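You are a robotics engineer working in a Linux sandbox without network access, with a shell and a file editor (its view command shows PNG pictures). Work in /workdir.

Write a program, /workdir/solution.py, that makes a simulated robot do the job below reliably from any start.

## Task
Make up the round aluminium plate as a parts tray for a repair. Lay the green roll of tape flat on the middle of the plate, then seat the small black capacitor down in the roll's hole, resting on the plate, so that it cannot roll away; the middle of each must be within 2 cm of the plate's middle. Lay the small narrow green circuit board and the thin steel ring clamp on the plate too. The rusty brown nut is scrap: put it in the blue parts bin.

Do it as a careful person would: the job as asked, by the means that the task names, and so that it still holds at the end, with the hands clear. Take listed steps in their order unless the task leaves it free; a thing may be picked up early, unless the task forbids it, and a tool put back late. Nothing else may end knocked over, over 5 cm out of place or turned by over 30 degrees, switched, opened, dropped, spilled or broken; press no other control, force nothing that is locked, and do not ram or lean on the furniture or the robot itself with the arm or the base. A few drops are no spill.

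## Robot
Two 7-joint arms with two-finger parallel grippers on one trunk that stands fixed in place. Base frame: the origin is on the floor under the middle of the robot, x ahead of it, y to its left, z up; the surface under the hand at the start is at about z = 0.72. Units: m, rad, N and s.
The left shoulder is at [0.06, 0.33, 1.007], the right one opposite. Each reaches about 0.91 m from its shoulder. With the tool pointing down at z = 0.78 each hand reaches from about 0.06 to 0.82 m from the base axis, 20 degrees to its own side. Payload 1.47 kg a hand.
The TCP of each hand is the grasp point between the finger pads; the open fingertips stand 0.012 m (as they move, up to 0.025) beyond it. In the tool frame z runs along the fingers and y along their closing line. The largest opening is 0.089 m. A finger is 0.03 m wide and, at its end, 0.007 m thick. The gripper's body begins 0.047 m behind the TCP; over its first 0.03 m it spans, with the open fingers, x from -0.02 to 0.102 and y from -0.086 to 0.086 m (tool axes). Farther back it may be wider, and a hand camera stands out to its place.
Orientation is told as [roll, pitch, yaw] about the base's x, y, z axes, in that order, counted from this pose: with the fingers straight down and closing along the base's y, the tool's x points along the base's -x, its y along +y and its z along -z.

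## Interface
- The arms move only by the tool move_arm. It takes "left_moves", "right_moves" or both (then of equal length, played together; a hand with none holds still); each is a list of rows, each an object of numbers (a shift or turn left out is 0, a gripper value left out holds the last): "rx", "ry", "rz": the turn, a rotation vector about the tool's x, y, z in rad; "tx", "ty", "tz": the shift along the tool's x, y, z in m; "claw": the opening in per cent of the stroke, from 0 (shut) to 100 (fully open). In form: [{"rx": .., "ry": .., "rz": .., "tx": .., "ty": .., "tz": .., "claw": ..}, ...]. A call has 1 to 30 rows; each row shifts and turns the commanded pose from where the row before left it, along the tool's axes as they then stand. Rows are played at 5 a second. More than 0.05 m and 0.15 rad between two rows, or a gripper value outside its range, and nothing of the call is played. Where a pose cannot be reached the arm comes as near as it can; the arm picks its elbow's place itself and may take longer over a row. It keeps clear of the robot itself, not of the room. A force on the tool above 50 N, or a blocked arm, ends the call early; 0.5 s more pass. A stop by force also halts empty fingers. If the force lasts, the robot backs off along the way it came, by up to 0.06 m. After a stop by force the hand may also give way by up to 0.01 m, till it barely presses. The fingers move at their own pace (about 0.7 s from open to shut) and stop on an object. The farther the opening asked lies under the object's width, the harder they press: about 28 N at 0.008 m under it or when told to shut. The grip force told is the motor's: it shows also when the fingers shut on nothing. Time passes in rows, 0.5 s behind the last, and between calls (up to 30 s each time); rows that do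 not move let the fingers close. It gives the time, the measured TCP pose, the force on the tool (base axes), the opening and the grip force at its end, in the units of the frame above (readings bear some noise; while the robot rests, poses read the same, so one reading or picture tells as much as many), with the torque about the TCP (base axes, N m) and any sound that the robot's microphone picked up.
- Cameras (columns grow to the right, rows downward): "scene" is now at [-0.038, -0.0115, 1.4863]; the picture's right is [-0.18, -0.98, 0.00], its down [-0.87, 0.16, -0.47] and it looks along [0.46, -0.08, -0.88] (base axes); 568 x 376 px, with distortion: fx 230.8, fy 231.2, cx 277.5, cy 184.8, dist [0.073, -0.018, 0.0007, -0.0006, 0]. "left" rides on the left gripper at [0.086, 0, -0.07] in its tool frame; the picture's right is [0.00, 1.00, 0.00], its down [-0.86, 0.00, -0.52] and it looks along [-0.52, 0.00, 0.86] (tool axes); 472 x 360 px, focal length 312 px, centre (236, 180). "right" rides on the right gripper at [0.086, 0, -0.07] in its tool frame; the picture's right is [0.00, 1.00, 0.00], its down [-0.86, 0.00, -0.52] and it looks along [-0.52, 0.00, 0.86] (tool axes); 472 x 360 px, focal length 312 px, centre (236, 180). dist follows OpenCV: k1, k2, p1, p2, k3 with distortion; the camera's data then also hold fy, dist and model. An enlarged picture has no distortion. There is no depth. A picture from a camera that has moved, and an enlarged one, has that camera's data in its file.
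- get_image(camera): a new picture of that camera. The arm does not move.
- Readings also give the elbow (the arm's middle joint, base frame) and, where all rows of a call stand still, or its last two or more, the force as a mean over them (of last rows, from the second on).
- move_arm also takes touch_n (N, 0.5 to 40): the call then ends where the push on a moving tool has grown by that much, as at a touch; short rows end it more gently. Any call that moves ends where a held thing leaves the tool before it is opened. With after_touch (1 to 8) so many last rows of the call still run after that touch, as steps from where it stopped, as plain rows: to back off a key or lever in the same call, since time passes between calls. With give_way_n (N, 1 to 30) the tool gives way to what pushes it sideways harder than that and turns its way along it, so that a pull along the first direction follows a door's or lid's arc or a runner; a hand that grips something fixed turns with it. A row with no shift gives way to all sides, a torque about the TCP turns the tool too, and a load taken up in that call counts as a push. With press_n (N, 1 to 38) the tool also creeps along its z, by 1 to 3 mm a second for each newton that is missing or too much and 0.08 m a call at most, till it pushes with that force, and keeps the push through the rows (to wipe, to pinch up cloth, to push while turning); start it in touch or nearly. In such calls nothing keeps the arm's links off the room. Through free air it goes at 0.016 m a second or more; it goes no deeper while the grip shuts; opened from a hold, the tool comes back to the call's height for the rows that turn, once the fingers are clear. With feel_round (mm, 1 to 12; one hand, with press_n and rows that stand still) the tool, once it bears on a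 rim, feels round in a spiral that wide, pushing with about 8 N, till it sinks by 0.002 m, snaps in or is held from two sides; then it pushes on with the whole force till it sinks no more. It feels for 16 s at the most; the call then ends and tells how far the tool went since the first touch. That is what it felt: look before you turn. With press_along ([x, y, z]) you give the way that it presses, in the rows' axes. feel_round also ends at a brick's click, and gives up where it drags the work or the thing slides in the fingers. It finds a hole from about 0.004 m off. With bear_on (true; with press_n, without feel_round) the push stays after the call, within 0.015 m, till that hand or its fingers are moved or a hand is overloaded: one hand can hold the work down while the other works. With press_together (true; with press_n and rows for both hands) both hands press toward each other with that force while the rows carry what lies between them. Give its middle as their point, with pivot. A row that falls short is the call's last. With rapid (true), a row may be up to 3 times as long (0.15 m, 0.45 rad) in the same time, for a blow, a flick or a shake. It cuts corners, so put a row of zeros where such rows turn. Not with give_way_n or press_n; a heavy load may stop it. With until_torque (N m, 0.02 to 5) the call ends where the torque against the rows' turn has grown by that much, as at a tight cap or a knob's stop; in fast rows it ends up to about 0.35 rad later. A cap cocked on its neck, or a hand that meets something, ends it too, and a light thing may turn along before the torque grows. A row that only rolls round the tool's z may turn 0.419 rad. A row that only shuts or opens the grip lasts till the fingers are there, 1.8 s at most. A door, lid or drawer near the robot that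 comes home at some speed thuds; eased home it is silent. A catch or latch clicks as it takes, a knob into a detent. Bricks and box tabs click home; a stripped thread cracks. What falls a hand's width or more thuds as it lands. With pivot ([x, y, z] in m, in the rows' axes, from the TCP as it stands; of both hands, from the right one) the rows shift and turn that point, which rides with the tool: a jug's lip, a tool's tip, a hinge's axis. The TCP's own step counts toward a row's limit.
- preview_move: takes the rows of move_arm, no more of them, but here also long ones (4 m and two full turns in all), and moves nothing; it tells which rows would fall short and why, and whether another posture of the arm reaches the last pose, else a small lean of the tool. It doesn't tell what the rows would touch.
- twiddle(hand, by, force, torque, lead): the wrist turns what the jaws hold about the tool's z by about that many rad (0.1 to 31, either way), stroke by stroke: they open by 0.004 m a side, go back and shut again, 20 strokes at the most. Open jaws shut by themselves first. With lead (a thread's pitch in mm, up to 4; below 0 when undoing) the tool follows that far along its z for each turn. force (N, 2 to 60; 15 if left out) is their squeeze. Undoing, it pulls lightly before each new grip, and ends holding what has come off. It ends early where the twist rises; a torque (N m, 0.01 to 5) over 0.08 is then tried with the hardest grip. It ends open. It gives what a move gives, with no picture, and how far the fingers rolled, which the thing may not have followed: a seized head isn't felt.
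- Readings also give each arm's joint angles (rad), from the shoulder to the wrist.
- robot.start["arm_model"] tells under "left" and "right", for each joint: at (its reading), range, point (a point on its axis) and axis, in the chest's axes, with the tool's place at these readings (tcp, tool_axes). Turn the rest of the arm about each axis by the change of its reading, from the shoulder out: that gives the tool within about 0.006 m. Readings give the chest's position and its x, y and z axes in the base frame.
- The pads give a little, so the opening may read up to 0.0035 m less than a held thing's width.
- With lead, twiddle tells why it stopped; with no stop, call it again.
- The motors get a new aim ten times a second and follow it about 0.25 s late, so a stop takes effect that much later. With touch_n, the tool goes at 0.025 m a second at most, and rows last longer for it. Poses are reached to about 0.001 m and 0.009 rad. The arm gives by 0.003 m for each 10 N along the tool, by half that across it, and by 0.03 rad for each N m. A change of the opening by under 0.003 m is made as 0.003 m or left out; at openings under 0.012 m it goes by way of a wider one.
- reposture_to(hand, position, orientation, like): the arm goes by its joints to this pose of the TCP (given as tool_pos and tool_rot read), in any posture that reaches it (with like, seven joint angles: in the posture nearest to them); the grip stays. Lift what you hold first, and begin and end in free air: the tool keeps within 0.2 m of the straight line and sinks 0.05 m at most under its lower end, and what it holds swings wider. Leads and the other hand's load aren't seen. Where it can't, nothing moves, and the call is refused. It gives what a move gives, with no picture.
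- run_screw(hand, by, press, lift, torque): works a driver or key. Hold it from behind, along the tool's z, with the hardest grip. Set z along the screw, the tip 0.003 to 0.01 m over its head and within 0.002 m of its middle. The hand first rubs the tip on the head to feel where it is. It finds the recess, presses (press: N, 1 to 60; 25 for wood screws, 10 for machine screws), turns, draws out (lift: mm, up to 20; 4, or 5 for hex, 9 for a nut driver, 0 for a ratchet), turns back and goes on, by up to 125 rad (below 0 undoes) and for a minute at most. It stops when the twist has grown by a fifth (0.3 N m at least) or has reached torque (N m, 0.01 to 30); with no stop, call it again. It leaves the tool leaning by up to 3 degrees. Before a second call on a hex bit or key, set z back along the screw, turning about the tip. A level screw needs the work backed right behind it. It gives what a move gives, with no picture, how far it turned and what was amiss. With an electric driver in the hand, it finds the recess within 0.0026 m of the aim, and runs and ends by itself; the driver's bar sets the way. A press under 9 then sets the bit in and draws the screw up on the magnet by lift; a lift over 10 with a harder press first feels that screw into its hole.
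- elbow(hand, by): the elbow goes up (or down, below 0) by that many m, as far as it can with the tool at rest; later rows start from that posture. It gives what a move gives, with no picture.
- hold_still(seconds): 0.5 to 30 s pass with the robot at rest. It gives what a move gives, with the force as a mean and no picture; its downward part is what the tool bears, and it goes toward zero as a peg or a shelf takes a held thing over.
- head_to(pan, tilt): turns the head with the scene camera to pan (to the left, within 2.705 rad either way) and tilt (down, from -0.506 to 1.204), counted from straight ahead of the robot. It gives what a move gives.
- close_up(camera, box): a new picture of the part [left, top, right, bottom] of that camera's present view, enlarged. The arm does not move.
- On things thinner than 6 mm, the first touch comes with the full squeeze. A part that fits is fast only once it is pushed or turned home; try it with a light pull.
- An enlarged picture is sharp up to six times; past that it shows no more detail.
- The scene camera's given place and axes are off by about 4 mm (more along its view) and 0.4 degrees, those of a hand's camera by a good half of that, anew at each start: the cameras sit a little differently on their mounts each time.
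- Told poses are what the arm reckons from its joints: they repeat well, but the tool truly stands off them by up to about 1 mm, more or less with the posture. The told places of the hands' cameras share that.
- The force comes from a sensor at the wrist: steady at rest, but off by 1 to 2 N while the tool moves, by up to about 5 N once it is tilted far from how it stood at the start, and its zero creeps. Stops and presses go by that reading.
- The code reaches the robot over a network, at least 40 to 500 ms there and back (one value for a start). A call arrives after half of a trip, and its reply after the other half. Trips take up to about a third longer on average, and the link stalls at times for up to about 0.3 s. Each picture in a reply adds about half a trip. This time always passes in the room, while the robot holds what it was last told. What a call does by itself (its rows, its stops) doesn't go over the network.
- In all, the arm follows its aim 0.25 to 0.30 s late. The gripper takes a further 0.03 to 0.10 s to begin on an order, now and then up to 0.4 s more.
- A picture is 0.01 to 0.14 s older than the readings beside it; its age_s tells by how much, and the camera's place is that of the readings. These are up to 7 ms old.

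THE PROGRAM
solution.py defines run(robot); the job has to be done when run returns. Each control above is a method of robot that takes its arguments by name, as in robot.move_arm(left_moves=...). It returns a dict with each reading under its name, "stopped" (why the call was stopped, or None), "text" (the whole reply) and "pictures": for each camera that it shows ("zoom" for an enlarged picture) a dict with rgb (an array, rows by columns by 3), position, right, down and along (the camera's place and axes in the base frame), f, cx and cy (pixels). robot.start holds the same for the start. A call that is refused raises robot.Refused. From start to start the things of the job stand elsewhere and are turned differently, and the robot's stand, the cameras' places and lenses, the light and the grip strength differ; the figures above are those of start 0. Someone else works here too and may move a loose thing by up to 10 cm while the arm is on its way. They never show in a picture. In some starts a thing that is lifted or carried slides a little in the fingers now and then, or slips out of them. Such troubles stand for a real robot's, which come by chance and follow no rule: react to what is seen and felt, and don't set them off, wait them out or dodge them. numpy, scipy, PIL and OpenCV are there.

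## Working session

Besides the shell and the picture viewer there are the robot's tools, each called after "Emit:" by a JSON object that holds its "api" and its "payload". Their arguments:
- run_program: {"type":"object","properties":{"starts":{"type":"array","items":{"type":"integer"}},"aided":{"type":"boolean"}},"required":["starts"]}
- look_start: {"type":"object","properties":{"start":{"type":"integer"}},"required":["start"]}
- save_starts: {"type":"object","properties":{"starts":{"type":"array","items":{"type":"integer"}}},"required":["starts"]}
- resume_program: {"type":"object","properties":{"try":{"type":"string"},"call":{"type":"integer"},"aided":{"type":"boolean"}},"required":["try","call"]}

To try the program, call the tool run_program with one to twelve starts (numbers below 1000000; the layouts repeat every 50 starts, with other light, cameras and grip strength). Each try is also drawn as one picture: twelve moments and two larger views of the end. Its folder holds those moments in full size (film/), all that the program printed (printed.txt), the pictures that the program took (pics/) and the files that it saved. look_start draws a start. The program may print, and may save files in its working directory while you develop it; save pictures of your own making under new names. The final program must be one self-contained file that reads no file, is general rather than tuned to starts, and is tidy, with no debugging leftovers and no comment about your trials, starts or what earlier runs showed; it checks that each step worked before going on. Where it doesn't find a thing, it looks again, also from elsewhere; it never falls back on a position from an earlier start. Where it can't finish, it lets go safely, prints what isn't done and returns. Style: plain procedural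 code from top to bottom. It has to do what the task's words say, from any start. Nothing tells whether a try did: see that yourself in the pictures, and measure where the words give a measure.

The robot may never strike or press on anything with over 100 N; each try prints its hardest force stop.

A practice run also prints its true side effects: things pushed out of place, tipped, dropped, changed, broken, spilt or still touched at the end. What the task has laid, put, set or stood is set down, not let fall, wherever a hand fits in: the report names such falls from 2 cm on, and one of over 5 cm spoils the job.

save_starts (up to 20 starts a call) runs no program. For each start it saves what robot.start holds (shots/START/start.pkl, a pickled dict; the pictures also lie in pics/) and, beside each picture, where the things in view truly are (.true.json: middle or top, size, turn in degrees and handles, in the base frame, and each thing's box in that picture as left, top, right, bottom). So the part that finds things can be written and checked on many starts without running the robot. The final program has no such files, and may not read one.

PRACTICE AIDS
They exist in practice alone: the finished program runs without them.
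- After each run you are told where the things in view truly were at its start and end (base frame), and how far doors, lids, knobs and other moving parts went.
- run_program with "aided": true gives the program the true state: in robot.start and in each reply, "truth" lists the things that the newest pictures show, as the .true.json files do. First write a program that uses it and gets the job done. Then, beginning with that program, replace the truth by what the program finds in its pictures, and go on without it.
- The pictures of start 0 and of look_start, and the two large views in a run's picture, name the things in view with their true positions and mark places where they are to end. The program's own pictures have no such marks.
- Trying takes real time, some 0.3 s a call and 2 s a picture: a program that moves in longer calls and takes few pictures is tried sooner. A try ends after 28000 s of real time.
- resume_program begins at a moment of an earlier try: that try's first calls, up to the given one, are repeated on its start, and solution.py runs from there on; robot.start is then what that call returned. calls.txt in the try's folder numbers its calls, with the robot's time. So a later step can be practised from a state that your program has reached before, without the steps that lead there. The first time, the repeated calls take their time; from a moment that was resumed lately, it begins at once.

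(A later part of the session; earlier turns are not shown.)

```bash
cd /workdir && cat dev/vision.py
```

```text
# ---------------------------------------------------------------- taking pictures
CAMERA_PLACE = np.array([0.086, 0.0, -0.07])
CAMERA_VIEW = np.array([-0.517, 0.0, 0.856])
# Edges of an open fingertip that its camera sees against the ground, in tool axes.
FINGER_EDGES = [((0.0142, 0.0531, -0.006), (0.0142, 0.0531, 0.010)),
                ((0.0142, 0.0521, 0.0119), (0.0142, 0.0481, 0.0119)),
                ((0.0102, 0.0455, 0.0119), (-0.0127, 0.0455, 0.0119)),
                ((-0.0157, 0.0455, 0.009), (-0.0157, 0.0455, -0.010))]


def project(picture, points):
    rays = np.asarray(points) - picture["position"]
    depth = np.maximum(rays @ picture["along"], 1e-3)
    return np.stack([picture["cx"] + picture["f"] * (rays @ picture["right"]) / depth,
                     picture["cy"] + picture["f"] * (rays @ picture["down"]) / depth], -1)


def pixels(image, uv):
    return cv2.remap(image, (uv - 0.5).astype(np.float32), None, cv2.INTER_LINEAR, borderMode=cv2.BORDER_REPLICATE)


def align_camera(hand, picture):
    """Find from the outline of the open fingers how far a hand camera sits off its told place."""
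    position, yaw, lean, roll = tool_pose(hand)
    frame = axes(yaw, lean, roll)
    light = np.log(cv2.GaussianBlur(picture["rgb"].mean(2).astype(np.float32), (0, 0), 0.8) + 40)
    points, normals = [], []
    for side in (1, -1):
        for ends in FINGER_EDGES:
            edge = position + (np.linspace(*ends, 10) * [1, side, 1]) @ frame.T
            du, dv = project(picture, edge[-1]) - project(picture, edge[0])
            points += list(edge)
            normals += [side * np.array([-dv, du]) / np.hypot(du, dv)] * len(edge)
    cube = np.stack(np.meshgrid(*[np.arange(-9, 10)] * 3), -1).reshape(-1, 3)
    shift = np.zeros(3)
    for step, gap in ((0.001, 2.5), (0.0002, 1.0)):
        shifts = shift + step * cube
        uv = project(picture, np.array(points) - (shifts @ frame.T)[:, None])
        scores = (pixels(light, uv + gap * np.array(normals)) - pixels(light, uv - gap * np.array(normals))).mean(1)
        shift = shifts[scores.argmax()]
    if scores.max() > state["mounts"][hand][0]:
        state["mounts"][hand] = (scores.max(), shift)


def prepare(camera, picture):
    """Add to a picture where it shows the room; a hand camera's place is corrected and its fingers left out."""
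    picture = dict(picture, clear=np.ones(picture["rgb"].shape[:2], np.float32))
    if camera in SIDE:
        position, yaw, lean, roll = tool_pose(camera)
        frame = axes(yaw, lean, roll)
        picture["position"] = picture["position"] + frame @ state["mounts"][camera][1]
        half, tip = opening_of(camera) / 2, tip_length(opening_of(camera))
        section = [(half, tip), (half + 0.01, tip), (half - 0.002, tip - 0.07), (half + 0.04, tip - 0.07)]
        for side in (1, -1):
            finger = np.array([(x, side * y, z) for x in (-0.0165, 0.0155) for y, z in section])
            corners = project(picture, position + finger @ frame.T)
            cv2.fillConvexPoly(picture["clear"], cv2.convexHull(corners.round().astype(np.int32)), 0)
    keep(camera, picture)  #DBG
    return picture


def photo(robot, camera):
    """A new whole picture; if it shows the fully open fingers, it also serves to align the hand camera."""
    picture = spy(robot.get_image(camera=camera))["pictures"][camera]
    if camera in SIDE and opening_of(camera) > STROKE - 0.0005:
        align_camera(camera, picture)
    state["frames"][camera] = prepare(camera, picture)
    return state["frames"][camera]


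def zoom(robot, camera, point, span):
    """An enlarged picture, about span metres wide, of a point in the camera's last whole view."""
    frame = state["frames"][camera]
    size = np.array(frame["rgb"].shape[1::-1], float)
    half = size / 2 * min(1.0, frame["f"] * span / np.linalg.norm(point - frame["position"]) / size[0])
    middle = np.clip(project(frame, point), half, size - half)
    reply = spy(robot.close_up(camera=camera, box=[int(v) for v in (*(middle - half), *(middle + half))]))
    return prepare(camera, reply["pictures"]["zoom"])


# ---------------------------------------------------------------- finding things in pictures
PLATE_RADIUS, PLATE_RIM = 0.148, 0.017
BIN_SIZE = np.array([0.235, 0.15, 0.125])
TAPE_RADIUS, TAPE_HEIGHT = 0.031, 0.019
TURNS = np.linspace(0, 2 * np.pi, 48, endpoint=False)


def circle(radius, z, turns=TURNS):
    return np.c_[radius * np.cos(turns), radius * np.sin(turns), np.full(len(turns), z)]


def box(length, width, z):
    return np.array([[x * length / 2, y * width / 2, z] for x in (-1, 1) for y in (-1, 1)])


def lying(radius, length, turns=TURNS):
    """A cylinder or prism that lies on the ground along x."""
    y, z = radius * np.cos(turns), radius * np.sin(turns)
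    return np.concatenate([np.c_[np.full(len(turns), x), y, z - z.min()] for x in (-length / 2, length / 2)])


# Each shape: its colour cue, its turn of symmetry (0 if round), and its outlines as
# (corner points, +1 if the cue lies inside the outline and -1 if outside).
SHAPES = {
    "tape": ("green", 0, [(np.r_[circle(0.0305, 0), circle(0.0305, TAPE_HEIGHT)], 1),
                          (circle(0.0197, TAPE_HEIGHT), -1)]),
    "board": ("greenish", np.pi, [(box(0.085, 0.02, 0.0066), 1)]),
    "flipped board": ("dark", np.pi, [(box(0.085, 0.02, 0.0016), 1)]),
    "capacitor": ("dark", np.pi, [(lying(0.008, 0.0215), 1)]),
    "nut": ("rust", np.pi / 3, [(np.r_[circle(0.012, 0, TURNS[::8]), circle(0.012, 0.012, TURNS[::8])], 1)]),
    "upright nut": ("rust", np.pi, [(lying(0.012, 0.012, TURNS[::8]), 1)]),
    "clamp": ("steel", 0, [(circle(0.0155, 0.002), 1), (circle(0.012, 0.002), -1)]),
    "plate": ("metal", 0, [(circle(PLATE_RADIUS, PLATE_RIM), 1)]),
    "bin": ("blue", np.pi, [(np.r_[box(*BIN_SIZE), box(0.2, 0.125, 0)], 1)]),
}
# The ranges in which the measures of each shape must lie.
LOOKS = {
    "tape": {"score": (0.3, 2), "bare": (0.25, 2)},
    "board": {"score": (0.42, 2), "bare": (0.3, 2), "warm": (-2, 0.03)},
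    "flipped board": {"score": (0.6, 2), "bare": (0.55, 2), "warm": (0.14, 2)},
    "capacitor": {"score": (0.42, 2), "bare": (0.5, 2), "warm": (-0.15, 0.085), "green": (-1, 0.08)},
    "nut": {"score": (0.55, 2), "bare": (0.5, 2), "warm": (0.085, 0.5), "green": (-1, 0.08)},
    "upright nut": {"score": (0.55, 2), "bare": (0.5, 2), "warm": (0.085, 0.5), "green": (-1, 0.08)},
    "clamp": {"score": (0.27, 2), "bare": (0.3, 2)},
    "plate": {"score": (0.4, 2)},
    "bin": {"score": (0.4, 2)},
}
# The height over the bench at which each thing shows best.
LEVELS = {"tape": 0.017, "board": 0.007, "capacitor": 0.007, "nut": 0.007, "clamp": 0.002,
          "plate": PLATE_RIM, "bin": 0.11}
# The parts on which a dropped one may come to lie, and their heights.
PERCHES = {"tape": TAPE_HEIGHT, "board": 0.0066, "clamp": 0.005}


def plan_view(picture, z, centre=None, half=0.55, pitch=None):
    """The picture laid out on the level z as a map (rows along x), with the colour cues of the things."""
    eye, (height, width) = picture["position"], picture["rgb"].shape[:2]
    corners = np.array([[0, 0], [width, 0], [0, height], [width, height], [width / 2, height / 2]])
    rays = (picture["along"] + np.outer(corners[:, 0] - picture["cx"], picture["right"]) / picture["f"]
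            + np.outer(corners[:, 1] - picture["cy"], picture["down"]) / picture["f"])
    ground = eye[:2] + rays[:, :2] * ((z - eye[2]) / np.minimum(rays[:, 2], -0.2))[:, None]
    centre = ground[4] if centre is None else centre
    low = np.clip(ground.min(0), centre - half, centre - 0.03)
    high = np.clip(ground.max(0), centre + 0.03, centre + half)
    pixel = np.linalg.norm(at(centre, z) - eye) / picture["f"]
    pitch = pitch or float(np.clip(pixel, 0.0004, 0.001))
    xs, ys = np.meshgrid(np.arange(low[0], high[0], pitch), np.arange(low[1], high[1], pitch), indexing="ij")
    uv = project(picture, np.stack([xs, ys, np.full_like(xs, z)], -1))
    seen = (uv > 1).all(-1) & (uv < [width - 1, height - 1]).all(-1) & (pixels(picture["clear"], uv) > 0.5)
    smooth = cv2.GaussianBlur(picture["rgb"].astype(np.float32), (0, 0), max(0.7, 0.5 * pitch / pixel))
    red, green, blue = cv2.split(np.log(pixels(smooth, uv) + 6))
    light, warm, pink = (red + green + blue) / 3, red - blue, (red + blue) / 2 - green
    pale = seen & (np.abs(warm + 0.08) < 0.2) & (np.abs(pink + 0.02) < 0.11)
    pale = pale if pale.sum() > 100 else np.ones_like(seen)
    bright = np.percentile(light[pale], 80)
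    pale = pale & (light >= bright - 0.45)
    warm = warm - np.percentile(warm[pale], 20) - 0.02
    glare = np.maximum(green, blue) > np.log(256)
    bare = seen & (glare | (light > bright - 0.65) & (np.abs(warm - 0.01) < 0.11) & (np.abs(pink + 0.02) < 0.11))
    tint = pink - np.percentile(pink[pale], 20)
    cues = {"seen": seen, "bare": bare, "warm": warm,
            "dark": np.clip(bright - light - 0.25, 0, 0.7) / 0.7,
            "green": np.clip(-pink - 0.07, 0, 0.3) / 0.3,
            "greenish": np.clip(-tint - 0.015, 0, 0.12) / 0.12,
            "steel": np.clip(warm, -0.05, 0.2) / 0.2,
            "blue": np.clip(blue - green - 0.2, 0, 0.2) / 0.2,
            "metal": np.maximum(np.clip(tint - 0.01, 0, 0.05) / 0.05, glare) * bare}
    if "tape" in state["things"]:
        # The tape's dark green must not merge with a dark part that lies against it or on it.
        x, y = state["things"]["tape"]["xy"]
        cues["dark"] *= 1 - cues["green"] * (np.hypot(xs - x, ys - y) < 2 * TAPE_RADIUS)
    cues["rust"] = cues["dark"] * np.clip(warm + 0.05, 0, 0.2) / 0.2
    return {"eye": eye, "z": z, "origin": low, "pitch": pitch, **{k: v.astype(np.float32) for k, v in cues.items()}}


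def sample(view, cue, points):
    """A cue at points of the map, given as an array of shape (..., n, 2)."""
    cells = ((points - view["origin"]) / view["pitch"]).astype(np.float32).reshape(-1, points.shape[-2], 2)
    border = cv2.BORDER_CONSTANT if cue in ("seen", "bare") else cv2.BORDER_REPLICATE
    values = cv2.remap(view[cue], np.ascontiguousarray(cells[..., ::-1]), None, cv2.INTER_LINEAR, borderMode=border)
    return values.reshape(points.shape[:-1])


def on_map(view, points):
    """Where points in space appear on the map."""
    eye = view["eye"]
    return eye[:2] + (points[:, :2] - eye[:2]) * ((eye[2] - view["z"]) / (eye[2] - points[:, 2:]))


def outline(view, shape, xy, floor, yaw):
    """Evenly spaced points of a shape's outlines on the map, and their normals away from the cue."""
    turn = np.array([[np.cos(yaw), np.sin(yaw), 0], [-np.sin(yaw), np.cos(yaw), 0], [0, 0, 1]])
    points, normals = [], []
    for corners, sense in SHAPES[shape][2]:
        flat = on_map(view, corners @ turn + at(xy, floor))
        hull = flat[cv2.convexHull((1000 * (flat - xy)).astype(np.float32), returnPoints=False)[:, 0]]
        sides = np.roll(hull, -1, 0) - hull
        lengths = np.linalg.norm(sides, axis=1)
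        ends = np.cumsum(lengths)
        along = (np.arange(96) + 0.5) / 96 * ends[-1]
        side = np.searchsorted(ends, along)
        heading = sides[side] / lengths[side, None]
        points.append(hull[side] + heading * (along - ends[side] + lengths[side])[:, None])
        normals.append(sense * np.c_[heading[:, 1], -heading[:, 0]])
    return np.concatenate(points), np.concatenate(normals)


def grid(half, step):
    line = np.arange(-half, half + step / 2, step)
    return np.stack(np.meshgrid(line, line), -1).reshape(-1, 2)


def best_pose(view, shape, xy, floor, yaws, shifts, gaps):
    """The score, place and yaw at which the cue steps most sharply across the shape's outlines."""
    cue, best = SHAPES[shape][0], (-np.inf, xy, 0.0)
    for yaw in yaws:
        points, normals = outline(view, shape, xy, floor, yaw)
        points = points + shifts[:, None]
        steps = sum(sample(view, cue, points - gap * normals) - sample(view, cue, points + gap * normals)
                    for gap in gaps)
        seen = sample(view, "seen", points - gaps[-1] * normals) * sample(view, "seen", points + gaps[-1] * normals)
        scores = (steps * seen).mean(1) / len(gaps)
        if scores.max() > best[0]:
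            best = (float(scores.max()), xy + shifts[scores.argmax()], yaw)
    return best


def floor_at(xy):
    """The height of what a thing at xy rests on: the bench, or the shallow dish of the plate."""
    plate = state["things"].get("plate")
    if plate is None or apart(xy, plate["xy"]) > PLATE_RADIUS:
        return TABLE
    radii, heights = [0.09, 0.107, 0.132, PLATE_RADIUS], [0.002, 0.005, 0.012, PLATE_RIM]
    return TABLE + float(np.interp(apart(xy, plate["xy"]), radii, heights))


def discs(name):
    """A thing's footprint as discs (middle, radius)."""
    thing = state["things"][name]
    if name == "board":
        return [(thing["xy"] + along * unit(thing["yaw"]), 0.012) for along in np.linspace(-0.034, 0.034, 7)]
    if name == "clamp":
        return [(thing["xy"], 0.016), (thing["xy"] + 0.018 * unit(thing["yaw"]), 0.006)]
    return [(thing["xy"], {"tape": TAPE_RADIUS, "plate": PLATE_RADIUS}.get(name, 0.0125))]


def overlap(points, names, margin):
    """How far the points reach into the footprints of the named things, widened by a margin."""
    depths = [radius + margin - np.linalg.norm(points - middle, axis=-1).min()
              for name in names if name in state["things"] for middle, radius in discs(name)]
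    return max(depths + [0.0])


def fit(view, shape, xy, floor):
    """Fit a shape that stands on this floor near xy, from coarse to fine."""
    period = SHAPES[shape][1]
    gap, span = {"clamp": (0.0017, 0.009), "plate": (0.007, 0.035), "bin": (0.008, 0.05)}.get(shape, (0.0025, 0.009))
    yaws = np.arange(0, period, 0.12) if period else [0.0]
    _, xy, yaw = best_pose(view, shape, xy, floor, yaws, grid(span, 0.6 * gap), (gap,))
    for step, turn in ((0.25 * gap, 0.04), (0.07 * gap, 0.012)):
        yaws = yaw + turn * np.arange(-2, 3) if period else [0.0]
        _, xy, yaw = best_pose(view, shape, xy, floor, yaws, grid(4 * step, step), (0.3 * gap, 0.7 * gap))
    score = best_pose(view, shape, xy, floor, [yaw], np.zeros((1, 2)), (0.8 * gap,))[0]
    return {"shape": shape, "xy": xy, "floor": floor, "yaw": yaw, "score": score, "view": view}


def peaks(view, name, cue, count):
    """The places where a patch of this cue, of the thing's size, stands out most from its surroundings."""
    pitch = {"plate": 0.006, "bin": 0.006, "clamp": 0.001}.get(name, 0.002)
    size = {"plate": 0.18, "bin": 0.18, "board": 0.056, "tape": 0.046}.get(name, 0.024)
    scale = view["pitch"] / pitch
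    small = cv2.resize(view[cue] * view["seen"], None, fx=scale, fy=scale, interpolation=cv2.INTER_AREA)
    x, y = np.meshgrid(*[np.arange(-round(size / pitch), round(size / pitch) + 1) * pitch] * 2, indexing="ij")
    if name == "board":
        bars = [(np.abs(x * np.cos(a) + y * np.sin(a)), np.abs(y * np.cos(a) - x * np.sin(a))) for a in TURNS[:24:2]]
        kernels = [((u < 0.042) & (v < 0.009), (u < 0.052) & (v < 0.02) & ((u > 0.045) | (v > 0.012))) for u, v in bars]
    else:
        r = np.hypot(x, y)
        rings = {"tape": (0.02, 0.031), "clamp": (0.012, 0.0155), "plate": (0.09, 0.145), "bin": (0, 0.11)}
        inner, outer = rings.get(name, (0, 0.009))
        hole = r < (0.85 * inner if name in ("tape", "clamp") else 0)
        kernels = [((r >= inner) & (r < outer), hole | ((r > 1.15 * outer) & (r < size)))]
    weights = [(inside / inside.sum() - around / around.sum()).astype(np.float32) for inside, around in kernels]
    response = np.max([cv2.filter2D(small, -1, weight, borderType=cv2.BORDER_REPLICATE) for weight in weights], 0)
    found = []
    while len(found) < count and response.max() > 0.15:
        row, column = np.unravel_index(response.argmax(), response.shape)
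        found.append(view["origin"] + (np.array([row, column]) + 0.5) * pitch - view["pitch"] / 2)
        cv2.circle(response, (int(column), int(row)), int(size / pitch * 0.8), 0, -1)
    return found


def recognise(view, shape, xy):
    """Fit a shape at xy, and measure its colour and how much bare ground lies round it."""
    thing = fit(view, shape, xy, TABLE if shape in ("plate", "bin") else floor_at(xy))
    perches = PERCHES if shape.endswith("nut") else () if shape in ("plate", "bin", "tape") else ["tape"]
    perch = next((other for other in perches if overlap(thing["xy"], [other], 0.006)), None)
    if perch:
        # There is no room for it beside that part, so it lies on top, and nearer to the camera than it seemed.
        nearer = (view["eye"][:2] - thing["xy"]) * PERCHES[perch] / (view["eye"][2] - TABLE)
        thing = fit(view, shape, thing["xy"] + nearer, state["things"][perch]["floor"] + PERCHES[perch])
    rim, outward = (a[:96] for a in outline(view, shape, thing["xy"], thing["floor"], thing["yaw"]))
    around = rim + 0.008 * outward
    thing["bare"] = float(sample(view, "bare", around).sum() / max(sample(view, "seen", around).sum(), 48))
    thing["warm"] = float(np.median(sample(view, "warm", rim - 0.0018 * outward)))
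    thing["green"] = float(np.median(sample(view, "green", rim - 0.0025 * outward)))
    plate = state["things"].get("plate")
    if shape.endswith("nut") and plate and -0.005 < apart(thing["xy"], plate["xy"]) - PLATE_RADIUS < 0.025:
        # The plate's rim may hide some of its outline.
        thing["score"] += 0.15
    if shape == "clamp":
        foot = at(thing["xy"], thing["floor"])
        lug = sum(sample(view, "steel", on_map(view, foot + circle(radius, 0.004))) for radius in (0.0175, 0.02))
        thing["yaw"] = TURNS[np.argmax(lug + np.roll(lug, 1) + np.roll(lug, -1))]
    return thing


def find_in(picture, name, centre=None, half=0.55):
    """All places in a picture that look like the thing, whichever way up it lies."""
    large = name in ("plate", "bin")
    view = plan_view(picture, TABLE + LEVELS[name], centre, half, 0.0015 if large else None)
    found = [recognise(view, shape, xy) for shape in SHAPES if shape.endswith(name)
             for xy in peaks(view, name, SHAPES[shape][0], 2 if large else 8)]
    note(name, picture, found)  #DBG
    return [f for f in found if all(low < f[key] < high for key, (low, high) in LOOKS[f["shape"]].items())]
```

```bash
cd /workdir && cat dev/motion.py; cat dev/faults.py
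```

```text
"""Make up the aluminium plate as a parts tray and put the scrap nut in the bin.

The head camera finds things roughly, and a hand camera finds each again just before it is
picked. Heights are found by touch. After every step the plate or the bin is inspected from
above, and whatever is not as it should be is done again.
"""
import cv2
import numpy as np
from scipy.spatial.transform import Rotation

# What is known about the robot and the bench; run() lists its entries.
state = {}

# ---------------------------------------------------------------- moving the arms
TABLE = 0.72
TOOL_DOWN = np.diag([-1.0, 1.0, -1.0])
SIDE = {"left": 1.0, "right": -1.0}
SHOULDER = {"left": np.array([0.06, 0.33, 1.007]), "right": np.array([0.06, -0.33, 1.007])}
STROKE = 0.089
FINGER_HALF = 0.015


def unit(angle):
    return np.array([np.cos(angle), np.sin(angle)])


def wrap(angle, period=2 * np.pi):
    return (angle + period / 2) % period - period / 2


def at(xy, z):
    return np.array([xy[0], xy[1], z])


def apart(a, b):
    return float(np.hypot(a[0] - b[0], a[1] - b[1]))


def axes(yaw, lean=0.0, roll=0.0):
    """Tool axes. The hand camera trails the yaw; a positive lean swings the fingers to its side."""
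    return Rotation.from_euler("xyz", [roll, lean, yaw]).as_matrix() @ TOOL_DOWN


def tip_length(opening):
    """How far the fingertips stand beyond the TCP at this opening."""
    return float(np.interp(opening, [0.0, 0.013, 0.022, 0.04, 0.053, 0.071, 0.089],
                           [0.0246, 0.0254, 0.0254, 0.0242, 0.0225, 0.0184, 0.0124]))


def tip_depth(opening, lean):
    """How far the lowest corner of the fingertips hangs under the TCP."""
    return tip_length(opening) * np.cos(lean) + FINGER_HALF * abs(np.sin(lean))


def bearing(hand, xy):
    return np.arctan2(xy[1] - SHOULDER[hand][1], xy[0] - SHOULDER[hand][0])


def twist(hand, xy, yaw):
    """How far the hand is turned outward from the line between its shoulder and xy."""
    return SIDE[hand] * (yaw - bearing(hand, xy))


def yaws_for(hand, xy, first, step):
    """The yaws first + n * step that keep the last joint off its ends."""
    yaws = first + step * np.arange(-round(13 / step), round(13 / step))
    return [yaw for yaw in yaws if 0.25 < twist(hand, xy, yaw) < 4.3]


def in_reach(hand, position, yaw, lean):
    """Whether the wrist lies well inside the arm's range."""
    z = axes(yaw, lean)[:, 2]
    to_shoulder = SHOULDER[hand] - (position - 0.247 * z)
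    along = to_shoulder @ z
    across = np.linalg.norm(to_shoulder - along * z)
    return np.hypot(along, across - 0.076) < 0.632 and across > 0.188


def tool_pose(hand):
    """The TCP's position, yaw, lean and roll; the yaw is unwrapped into the range of the last joint."""
    roll, lean, yaw = state["reading"][hand + "_tool_rot"]
    position = np.array(state["reading"][hand + "_tool_pos"])
    middle = bearing(hand, position) + SIDE[hand] * 2.1
    return position, middle + wrap(yaw - middle), lean, roll


def opening_of(hand):
    return state["reading"][hand + "_gripper_width"]


def claw(opening):
    return float(np.clip(100 * opening / STROKE, 0, 100))


def play(robot, hand, rows, **options):
    """Play rows, in as many calls as it takes; returns why the arm stopped early, or None."""
    for first in range(0, len(rows), 30):
        state["reading"] = robot.move_arm(**{hand + "_moves": rows[first:first + 30]}, **options)
        if 'limit' in (state["reading"]["stopped"] or ''): log('   !! FORCE', rows[0], len(rows), state['reading']['stopped'], state['reading'][hand + '_ft_force'])  #DBG
        if state["reading"]["stopped"]:
            return state["reading"]["stopped"]
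    return None


def rows_through(hand, poses):
    """The rows of move_arm that lead through poses given as (position, yaw, lean) in the base frame."""
    position, yaw, lean, roll = tool_pose(hand)
    frame = axes(yaw, lean, roll)
    rows = []
    for goal, yaw, lean in poses:
        goal_frame = axes(yaw, lean)
        turn = Rotation.from_matrix(frame.T @ goal_frame).as_rotvec()
        values = [*turn, *(frame.T @ (goal - position))]
        rows.append({key: float(value) for key, value in zip(("rx", "ry", "rz", "tx", "ty", "tz"), values)})
        position, frame = goal, goal_frame
    return rows


def move(robot, hand, goal, yaw=None, lean=None, opening=None, step=0.04):
    """Go along a line that bends round the shoulder, easing in and out; True if the hand got there."""
    start, yaw0, lean0, roll0 = tool_pose(hand)
    yaw = yaw0 if yaw is None else yaw
    lean = lean0 if lean is None else lean
    turn = np.linalg.norm([yaw - yaw0, lean - lean0, roll0])
    count = int(np.ceil(max(np.linalg.norm(goal - start) / step, turn / 0.13, 1)))
    paces = np.ones(count) if count < 3 else np.r_[0.5, np.ones(count - 1), 0.5]
    shoulder = SHOULDER[hand][:2]
    nearest = min(0.22, apart(start, shoulder), apart(goal, shoulder))
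    poses = []
    for share in np.cumsum(paces) / paces.sum():
        point = start + share * (goal - start)
        point[:2] = shoulder + (point[:2] - shoulder) * max(1.0, nearest / apart(point, shoulder))
        poses.append((point, yaw0 + share * (yaw - yaw0), lean0 + share * (lean - lean0)))
    rows = rows_through(hand, poses)
    if opening is not None:
        rows[0]["claw"] = claw(opening)
    stopped = play(robot, hand, rows)
    position, yaw1, lean1, _ = tool_pose(hand)
    if stopped or np.linalg.norm(position - goal) >= 0.005 or np.hypot(yaw1 - yaw, lean1 - lean) >= 0.04: log('   MOVE', hand, goal.round(3), round(yaw,2), round(lean,2), 'got', position, round(yaw1,2), lean1, stopped, state['reading'][hand+'_joint angles'])  #DBG
    return not stopped and np.linalg.norm(position - goal) < 0.005 and np.hypot(yaw1 - yaw, lean1 - lean) < 0.04


def above(position, yaw, lean, height):
    """The point this much higher. A hand that leans away from a wall also draws back from it."""
    return position + height * at(min(0.0, np.tan(lean)) * unit(yaw), 1.0)


def rise(robot, hand, z, **options):
    position, yaw, lean, _ = tool_pose(hand)
    return position[2] > z - 0.002 or move(robot, hand, above(position, yaw, lean, z - position[2]), **options)


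def set_fingers(robot, hand, opening):
    play(robot, hand, [{"claw": claw(opening)}])


def feel_down(robot, hand, xy, z):
    """Sink onto xy, slowly from just over the height z; returns the TCP's height at the touch, or None."""
    position, yaw, lean, _ = tool_pose(hand)
    heights = np.r_[np.arange(position[2] - 0.001, z + 0.0035, -0.004), np.arange(z + 0.003, z - 0.007, -0.001)]
    poses = [(at(xy, height), yaw, lean) for height in heights if height < position[2]]
    stopped = play(robot, hand, rows_through(hand, poses), touch_n=3.0)
    if stopped and 'changed by as much' not in stopped: log('   FEEL', stopped)  #DBG
    return tool_pose(hand)[0][2] if stopped else None


def park(robot, hand):
    """Lift the hand to its own side, out of the head's view of the bench, with the elbow up."""
    position = np.array([0.42, 0.48 * SIDE[hand], TABLE + 0.42])
    yaw = bearing(hand, position) + SIDE[hand] * 0.6
    posture = [-0.4, -0.2, 0.0, 1.8, 0.0, 1.5, -2.55]
    rise(robot, hand, TABLE + 0.2)
    arrived = move(robot, hand, position, yaw, 0.0, STROKE)
    if not arrived or np.abs(np.subtract(state["reading"][hand + "_joint angles"], posture)).max() > 1.2:
        log('   reposture', hand, state["reading"][hand + "_joint angles"])  #DBG
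        try:
            state["reading"] = robot.reposture_to(hand=hand, position=position.tolist(),
                                                  orientation=[0.0, 0.0, float(yaw)], like=posture)
            log('     ->', state["reading"][hand + "_joint angles"], state['reading']['stopped'])  #DBG
        except robot.Refused:
            print("The", hand, "arm keeps its posture.")
    state["out"].discard(hand)


def travel(robot, hand, goal, yaw, lean):
    """Bring an empty hand to a pose over the bench, with the other hand out of its way."""
    for other in state["out"] - {hand}:
        park(robot, other)
    for fresh in (False, True):
        if fresh or abs(state["reading"][hand + "_joint angles"][0]) > 2.2:
            park(robot, hand)
        state["out"].add(hand)
        position = tool_pose(hand)[0]
        clear = TABLE + (0.2 if passes_bin(position, goal) else 0.1)
        rise(robot, hand, clear)
        if goal[2] < clear and passes_bin(position, goal):
            move(robot, hand, at(goal, clear), yaw, lean, STROKE)
        if move(robot, hand, goal, yaw, lean, STROKE):
            return True
        if state["reading"]["stopped"]:
            break
    return False


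def passes_bin(start, goal):
    """Whether a hand on the way from start to goal comes near the bin."""
    the_bin = state["things"].get("bin")
    return the_bin is not None and min(apart(point, the_bin["xy"]) for point in np.linspace(start, goal, 12)) < 0.26


# ---- fault injection (development only)
FAULT={'name':None,'n':0}
def drop(robot,hold,xy,level=None,yaw=None):
    yaw=tool_pose(hold['hand'])[1] if yaw is None else yaw
    _carry(robot,hold,xy,yaw,level)
    if level is None: _lower(robot,hold,xy,floor_at(xy))
    set_fingers(robot,hold['hand'],hold['width']+0.008); robot.hold_still(seconds=0.5); None
    log('  ## dropped',hold['name'],xy); FAULT['n']+=1
_carry,_lower,_choose_place,_inspect_plate,_survey,_find_in,_inspect_bin=carry,lower,choose_place,inspect_plate,survey,find_in,inspect_bin
def carry(robot,hold,xy,yaw,level=None):
    f=FAULT['name']; name=hold['name']; mid=state['things']['plate']['xy']
    if f.startswith('rand') and name not in FAULT.setdefault('had',set()) and not (name=='nut' and hold['hand']=='left'):
        FAULT['had'].add(name); rng=FAULT.setdefault('rng',np.random.default_rng(int(f[4:])))
        here=tool_pose(hold['hand'])[0][:2]; yaw0=tool_pose(hold['hand'])[1]
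        shares=[u for u in np.linspace(0,1,101) if 0.02<apart(here+u*(xy-here),mid)<0.175]
        if shares:
            u=rng.choice(shares); log('  ## r',round(apart(here+u*(xy-here),mid),3))
            drop(robot,hold,here+u*(xy-here),level or hold['level'],yaw0+u*(yaw-yaw0))
            state['reading'][hold['hand']+'_gripper_width']=0.0
            return False
    if FAULT['n']==0:
        here=tool_pose(hold['hand'])[0][:2]; back=(here-mid)/apart(here,mid)
        spot=None
        if name=='capacitor' and f=='capside': spot=(xy+0.041*unit(yaw),TABLE+.006)
        if name=='capacitor' and f=='capend': spot=(xy+0.05*unit(yaw+np.pi/2),TABLE+.016)
        if name=='capacitor' and f=='capontape': spot=(xy+0.025*unit(yaw),hold['level'])
        if name=='capacitor' and f=='caprim': spot=(mid+0.135*back,hold['level'])
        if name=='nut' and hold['hand']=='right' and f=='nutplate': spot=(mid+0.047*back,hold['level'])
        if name=='nut' and level and f=='nuthigh':
            b=state['things']['bin']['xy']; spot=(b+0.19*(here-b)/apart(here,b),level)
        if name=='nut' and level and f.startswith('nutwall'):
            B=state['things']['bin']; P=np.c_[unit(B['yaw']),unit(B['yaw']+np.pi/2)]; gap=float(f[7:])/1000
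            pts=[p for p in np.linspace(here,B['xy'],300) if (np.abs((p-B['xy'])@P)-BIN_SIZE[:2]/2).max()>gap]
            spot=(pts[-1],level)
        if f.startswith(name+'by') and (name!='nut' or hold['hand']=='right'):
            u,v=map(float,f[len(name)+2:].split('_')); B=state['things']['board']; o=(B['xy']-mid)/apart(B['xy'],mid)
            spot=(B['xy']+u/1000*np.array([-o[1],o[0]])+v/1000*o,hold['level'])
        if name=='board' and f=='boardtape': spot=(mid+0.02*unit(yaw+np.pi/2),hold['level'])
        if name=='board' and f=='boardrim': spot=(mid+0.145*back,hold['level'])
        if name=='clamp' and f=='clamptape': spot=(mid+0.02*back,hold['level'])
        if name=='clamp' and f=='clamprim': spot=(mid+0.14*back,hold['level'])
        if name=='clamp' and f=='clampboard': spot=(state['things']['board']['xy']+.004,hold['level'])
        if name=='tape' and f=='taperim': spot=(mid+0.14*back,hold['level'])
        if spot:
            if spot[1]<hold['level']: _carry(robot,hold,spot[0],yaw)
            drop(robot,hold,spot[0],spot[1],yaw); 
            state['reading'][hold['hand']+'_gripper_width']=0.0
            return False
    return _carry(robot,hold,xy,yaw,level)
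_carry1,_play=carry,play
def carry(robot,hold,xy,yaw,level=None):
    f=FAULT['name']
    if hold['name']=='nut' and level and f.startswith('fly') and FAULT['n']<3:
        rng=FAULT.setdefault('rng',np.random.default_rng(int(f[3:]))); FAULT['fly']=rng.uniform(-0.012,0.04)
        _carry(robot,hold,xy,yaw,level); robot.hold_still(seconds=0.5); FAULT['n']+=1
        state['reading'][hold['hand']+'_gripper_width']=0.0
        return False
    if hold['name']=='nut' and hold['hand']=='right' and f.startswith('rim') and FAULT['n']<1:
        T=state['things']; mid=T['plate']['xy']; side=np.arctan2(*(T['bin']['xy']-mid)[::-1])+float(f[3:])/10; spot=mid+0.169*unit(side)
        a=min(yaws_for('right',spot,side,2*np.pi)+yaws_for('right',spot,side+np.pi/2,np.pi),key=lambda a:crowding(at(spot,TABLE+.03),a,0.0)+abs(np.sin(a-side)))
        log('  ## rim gap',bin_gap(at(spot,TABLE)[None]),crowding(at(spot,TABLE+.03),a,0.0)); _carry(robot,hold,mid+0.05*unit(side),a); drop(robot,hold,spot,None,a); rise(robot,'right',TABLE+.2)
        p=mid-0.17*unit(side); b=min(yaws_for('right',p,side+np.pi/2,np.pi),key=lambda a:abs(a-tool_pose('right')[1]))
        move(robot,'right',at(p,TABLE+.2),b,0.0,0.0); move(robot,'right',at(p,TABLE+.06))
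        if feel_down(robot,'right',p,TABLE+.012+tip_length(0.0)) is None:
            for u in(0.033,0.02): move(robot,'right',at(p+u*unit(side),tool_pose('right')[0][2]),step=0.005)
        rise(robot,'right',TABLE+.2); measure(robot,'plate'); state['reading']['right_gripper_width']=0.0; hold['hand']='right'
        log('  ## nut r',apart(TRUE['nut']['centre'],TRUE['plate']['centre'])); state['hold']=None; state['things']['nut']['xy']=spot
        return False
    if hold['name']=='nut' and hold['hand']=='right' and f.startswith('on') and FAULT['n']<3:
        rng=FAULT.setdefault('rng',np.random.default_rng(int(f[2:]))); T=state['things']
        if FAULT['n']==1: spot=T['clamp']['xy']+rng.uniform(-.01,.01,2)
        else: spot=T['board']['xy']+rng.uniform(-.042,.042)*unit(T['board']['yaw'])+rng.uniform(-.012,.012)*unit(T['board']['yaw']+np.pi/2)
        drop(robot,hold,spot,hold['level'],yaw); state['reading'][hold['hand']+'_gripper_width']=0.0
        return False
    return _carry1(robot,hold,xy,yaw,level)
def play(robot,hand,rows,**options):
    if FAULT.get('fly') is not None:
        g=FAULT.pop('fly'); p,yaw,lean,roll=tool_pose(hand); F=axes(yaw,lean,roll)
        for k,r in enumerate(rows):
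            p=p+F@[r['tx'],r['ty'],r['tz']]; F=F@Rotation.from_rotvec([r['rx'],r['ry'],r['rz']]).as_matrix()
            if bin_gap(at(p,TABLE)[None])<g: break
        rows=[dict(r) for r in rows[:k+2]]; rows[k]['claw']=claw(0.032); log('  ## fly row',k,'gap %.3f'%g)
    return _play(robot,hand,rows,**options)
_put_in_bin=put_in_bin
def choose_place(hold):
    r=_choose_place(hold)
    if FAULT['name'] in('offtape','offtape2') and hold['name']=='tape' and FAULT['n']==0:
        return r[0]+(np.array([0.02,0.02]) if FAULT['name']=='offtape' else np.array([-0.03,0.085])),r[1]
    return r
def inspect_plate(robot):
    _inspect_plate(robot)
    if FAULT['name'].startswith(('fly','rim')): state['done']|={'tape','capacitor','board','clamp'}
    if FAULT['name'] in('offtape','offtape2') and FAULT['n']==0 and 'tape' in state['things'] and apart(state['things']['tape']['xy'],state['things']['plate']['xy'])<.11:
        state['done'].add('tape'); FAULT['n']=1
    if FAULT['name']=='moved' and FAULT['n']<2:
        FAULT['n']+=1; state['things']['plate']=dict(state['things']['plate'],xy=state['things']['plate']['xy']+[0.05,0.06])
        if 'tape' in state['done']: state['things']['tape']['xy']=state['things']['tape']['xy']+[.05,.06]
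def inspect_bin(robot):
    _inspect_bin(robot)
    if FAULT['name']=='moved' and not FAULT.get('bin'):
        FAULT['bin']=1; state['things']['bin']=dict(state['things']['bin'],xy=state['things']['bin']['xy']+[0.06,-0.05])
def survey(robot,names):
    _survey(robot,names)
    if FAULT['name']=='blindhead':
        for n in names: state['things'].pop(n,None)
def find_in(picture,name,centre=None,half=0.55):
    if FAULT['name']=='giveup' and name in('clamp','capacitor'): return []
    return _find_in(picture,name,centre,half)
_run2=run
def run(robot):
    key=min(FAULTS,key=lambda k:np.linalg.norm(np.subtract(k,list(robot.start['left_tool_pos'])+list(robot.start['right_tool_pos']))))
    FAULT.update(name=FAULTS[key],n=0); log('FAULT',FAULT['name'])
    _run2(robot)
```

```bash
cd /workdir && sed -n 360,395p dev/job.py; cat dev/lg.sh; ls runs 2>/dev/null | tail -5; ls; dev/lg.sh 037 start1 60 2>/dev/null | head -80
```

```text
            play(robot, hand, rows_through(hand, poses))
            log('    pulled', state['reading']['stopped'], tool_pose(hand)[0], poses[-1][0], state['reading'][hand + '_ft_force'])  #DBG
            state["things"][name] = dict(part, xy=part["xy"] + way[-1] - first, floor=floor_at(way[-1]))


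def shift_plate(robot, name):
    """Push the plate a little way off a part that was dropped by its rim, and may lie under it or lean on it."""
    middle = state["things"]["plate"]["xy"]
    dropped = state["dropped"].pop(name, middle)
    if not 0.11 < apart(dropped, middle) < 0.25:
        return False
    view = plan_view(zoom(robot, "scene", at(dropped, TABLE), 0.5), TABLE, dropped, 0.2)
    side = np.arctan2(dropped[1] - middle[1], dropped[0] - middle[0])
    pushes = []
    for turn in (side - 0.5, side + 0.5):
        spot = middle + (PLATE_RADIUS + 0.018) * unit(turn)
        bare = sample(view, "bare", spot + 0.01 * unit(turn) + grid(0.025, 0.005)).mean()
        for hand in SIDE:
            for yaw in yaws_for(hand, spot, turn + np.pi / 2, np.pi):
                cost = crowding(at(spot, TABLE + 0.03), yaw, 0.0) + apart(spot, SHOULDER[hand]) - 3 * bare
                if cost < np.inf and in_reach(hand, at(spot, TABLE + 0.085), yaw, 0.0):
                    pushes.append((cost, hand, spot, turn, yaw))
    if not pushes:
        return False
    _, hand, spot, turn, yaw = min(pushes, key=lambda push: push[0])
    log('  !! shift plate', name, hand, spot, yaw)  #DBG
    if travel(robot, hand, at(spot, TABLE + 0.085), yaw, 0.0):
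        set_fingers(robot, hand, 0.0)
        if feel_down(robot, hand, spot, TABLE + 0.012 + tip_length(0.0)) is None:
            for inward in (0.038, 0.03):
                move(robot, hand, at(spot - inward * unit(turn), tool_pose(hand)[0][2]), step=0.005)
    inspect_plate(robot)
    return True


def pinch(robot, hold):
#!/bin/bash
# lg.sh run from-pattern lines
sed -n "/$2/,\$p" /workdir/runs/$1/log.txt | grep -vE "measure|plate e|bin held|survey|repost|->  *\[-0|bin e|search nut|fly row|LOST|MOVE right .* None \[" | sed -E 's/ \[[-0-9., ]{35,}\]$//; s/hover nut //; s/0000[0-9]+|9999[0-9]+//g' | cut -c1-135 | uniq | head -$3
037_start5
037_start6
037_start7
037_start8
037_start9
build.py
dev
lay.py
mont.py
odd.py
old
pics
runs
shots
show_starts.py
solution.py
start0
v
```

```bash
cd /workdir && ls runs | grep 037; dev/lg.sh 037_start1 FAULT 70; cat build.py
```

```text
037_start1
037_start10
037_start12
037_start15
037_start2
037_start3
037_start4
037_start5
037_start6
037_start7
037_start8
037_start9
FAULT fly11
nut try 1 t=30
    nut gap 0.620 z 0.7200 bare 1.00 0.88 e0.8 ('left', 'yaw 0.51 lean 0.00 cost 0.04 open 0.035 w 0.021')
    again nut 0.92 moved 0.5 mm 0.04
  floor 0.7199866666666668 0.72 uphill 0.0000
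  width 0.0206 22.5 ahead -0.0003
  relay [0.40981259 0.17331558] 1.0
  lower nut touch -0.2 mm 0.0206
nut try 2 t=54
    nut gap 0.417 z 0.7200 bare 1.00 0.91 e1.3 ('right', 'yaw 0.52 lean 0.00 cost 0.04 open 0.035 w 0.021')
    again nut 0.91 moved 0.6 mm 0.01
  floor 0.7191866666666666 0.72 uphill 0.0000
  width 0.0206 22.2 ahead -0.0004
    (truth: nut moved [0.411, 0.174, 0.726] -> [0.54, -0.169, 0.726] tilt 180)
nut try 3 t=87
    nut gap 0.123 z 0.7200 bare 1.00 0.86 e1.0 ('right', 'yaw -0.35 lean 0.00 cost 0.07 open 0.035 w 0.021')
    again nut 0.88 moved 0.7 mm 0.04
  floor 0.7194466666666667 0.72 uphill 0.0000
  width 0.0206 23.0 ahead 0.0005
nut try 4 t=115
    nut gap 0.011 z 0.7200 bare 0.53 0.92 e142.6 ('right', 'yaw -1.84 lean -0.30 cost 4.85 open 0.049 w 0.021')
    again nut 0.92 moved 1.0 mm 0.06
  floor 0.7245224399763953 0.72 uphill 0.0000
  !! pick failed 0.0486 stopped in row 9 (right hand): the force on the tool changed by as much as was asked; the commanded pose now li
nut try 5 t=130
    nut gap 0.011 z 0.7200 bare 0.52 0.90 e142.4 ('right', 'yaw -1.87 lean -0.30 cost 5.37 open 0.049 w 0.021')
    again nut 0.92 moved 0.5 mm 0.04
  floor 0.7247224399763953 0.72 uphill 0.0000
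  !! pick failed 0.0486 stopped in row 8 (right hand): the force on the tool changed by as much as was asked; the commanded pose now li
nut try 6 t=138
    nut gap 0.011 z 0.7200 bare 0.51 0.92 e142.5 ('right', 'yaw -1.89 lean -0.30 cost 5.96 open 0.049 w 0.021')
    again nut 0.86 moved 0.4 mm 0.05
  floor 0.7253224399763953 0.72 uphill 0.0000
  !! pick failed 0.0486 stopped in row 8 (right hand): the force on the tool changed by as much as was asked; the commanded pose now li
nut try 7 t=147
    nut gap 0.011 z 0.7200 bare 0.51 0.91 e142.5 ('right', 'yaw -1.91 lean -0.30 cost 6.50 open 0.049 w 0.021')
    again nut 0.87 moved 0.5 mm 0.02
  floor 0.7253224399763953 0.72 uphill 0.0000
  !! pick failed 0.0486 stopped in row 8 (right hand): the force on the tool changed by as much as was asked; the commanded pose now li
nut try 8 t=157
    nut gap 0.011 z 0.7200 bare 0.52 0.91 e142.4 ('right', 'yaw -1.84 lean -0.30 cost 6.84 open 0.049 w 0.021')
    again nut 0.91 moved 0.7 mm 0.06
  floor 0.7245224399763953 0.72 uphill 0.0000
  !! pick failed 0.0486 stopped in row 9 (right hand): the force on the tool changed by as much as was asked; the commanded pose now li
nut try 9 t=168
    nut gap 0.011 z 0.7200 bare 0.52 0.93 e142.6 ('right', 'yaw -1.87 lean -0.30 cost 7.39 open 0.049 w 0.021')
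    again nut 0.92 moved 0.9 mm 0.05
  floor 0.7247224399763953 0.72 uphill 0.0000
  !! pick failed 0.0486 stopped in row 8 (right hand): the force on the tool changed by as much as was asked; the commanded pose now li
END ['board', 'capacitor', 'clamp', 'tape'] t=187 {'left': (0.52, ([-1.6, -1. ,  4.2])), 'right': (0.64, ([-1.4,  1.6,  1. ]))}
import sys,re,pickle
src=''.join(open('/workdir/dev/%s.py'%n).read() for n in('motion','vision','job'))
if sys.argv[1:]==['final']:
    src=''.join(l for l in src.splitlines(True) if '#DBG' not in l)
    src=re.sub(r'spy\((robot\..*)\)(\["pictures"\]\[camera\])',r'\1\2',src); src=re.sub(r'spy\((robot\..*)\)\n',r'\1\n',src)
    assert 'spy' not in src and 'log(' not in src.replace('np.log(','')
else:
    src+=open('/workdir/dev/debug.py').read()
    if sys.argv[1:]:
        F={}
        for a in sys.argv[1:]:
            n,f=a.split('='); s=pickle.load(open('/workdir/shots/%s/start.pkl'%n,'rb'))
            F[tuple(float(v) for v in list(s['left_tool_pos'])+list(s['right_tool_pos']))]=f
        assert len(F)==len(sys.argv)-1
        src+='FAULTS=%r\n'%F+open('/workdir/dev/faults.py').read()
open('/workdir/solution.py','w').write(src); compile(src,'solution.py','exec'); print(len(src.splitlines()),'lines')
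```

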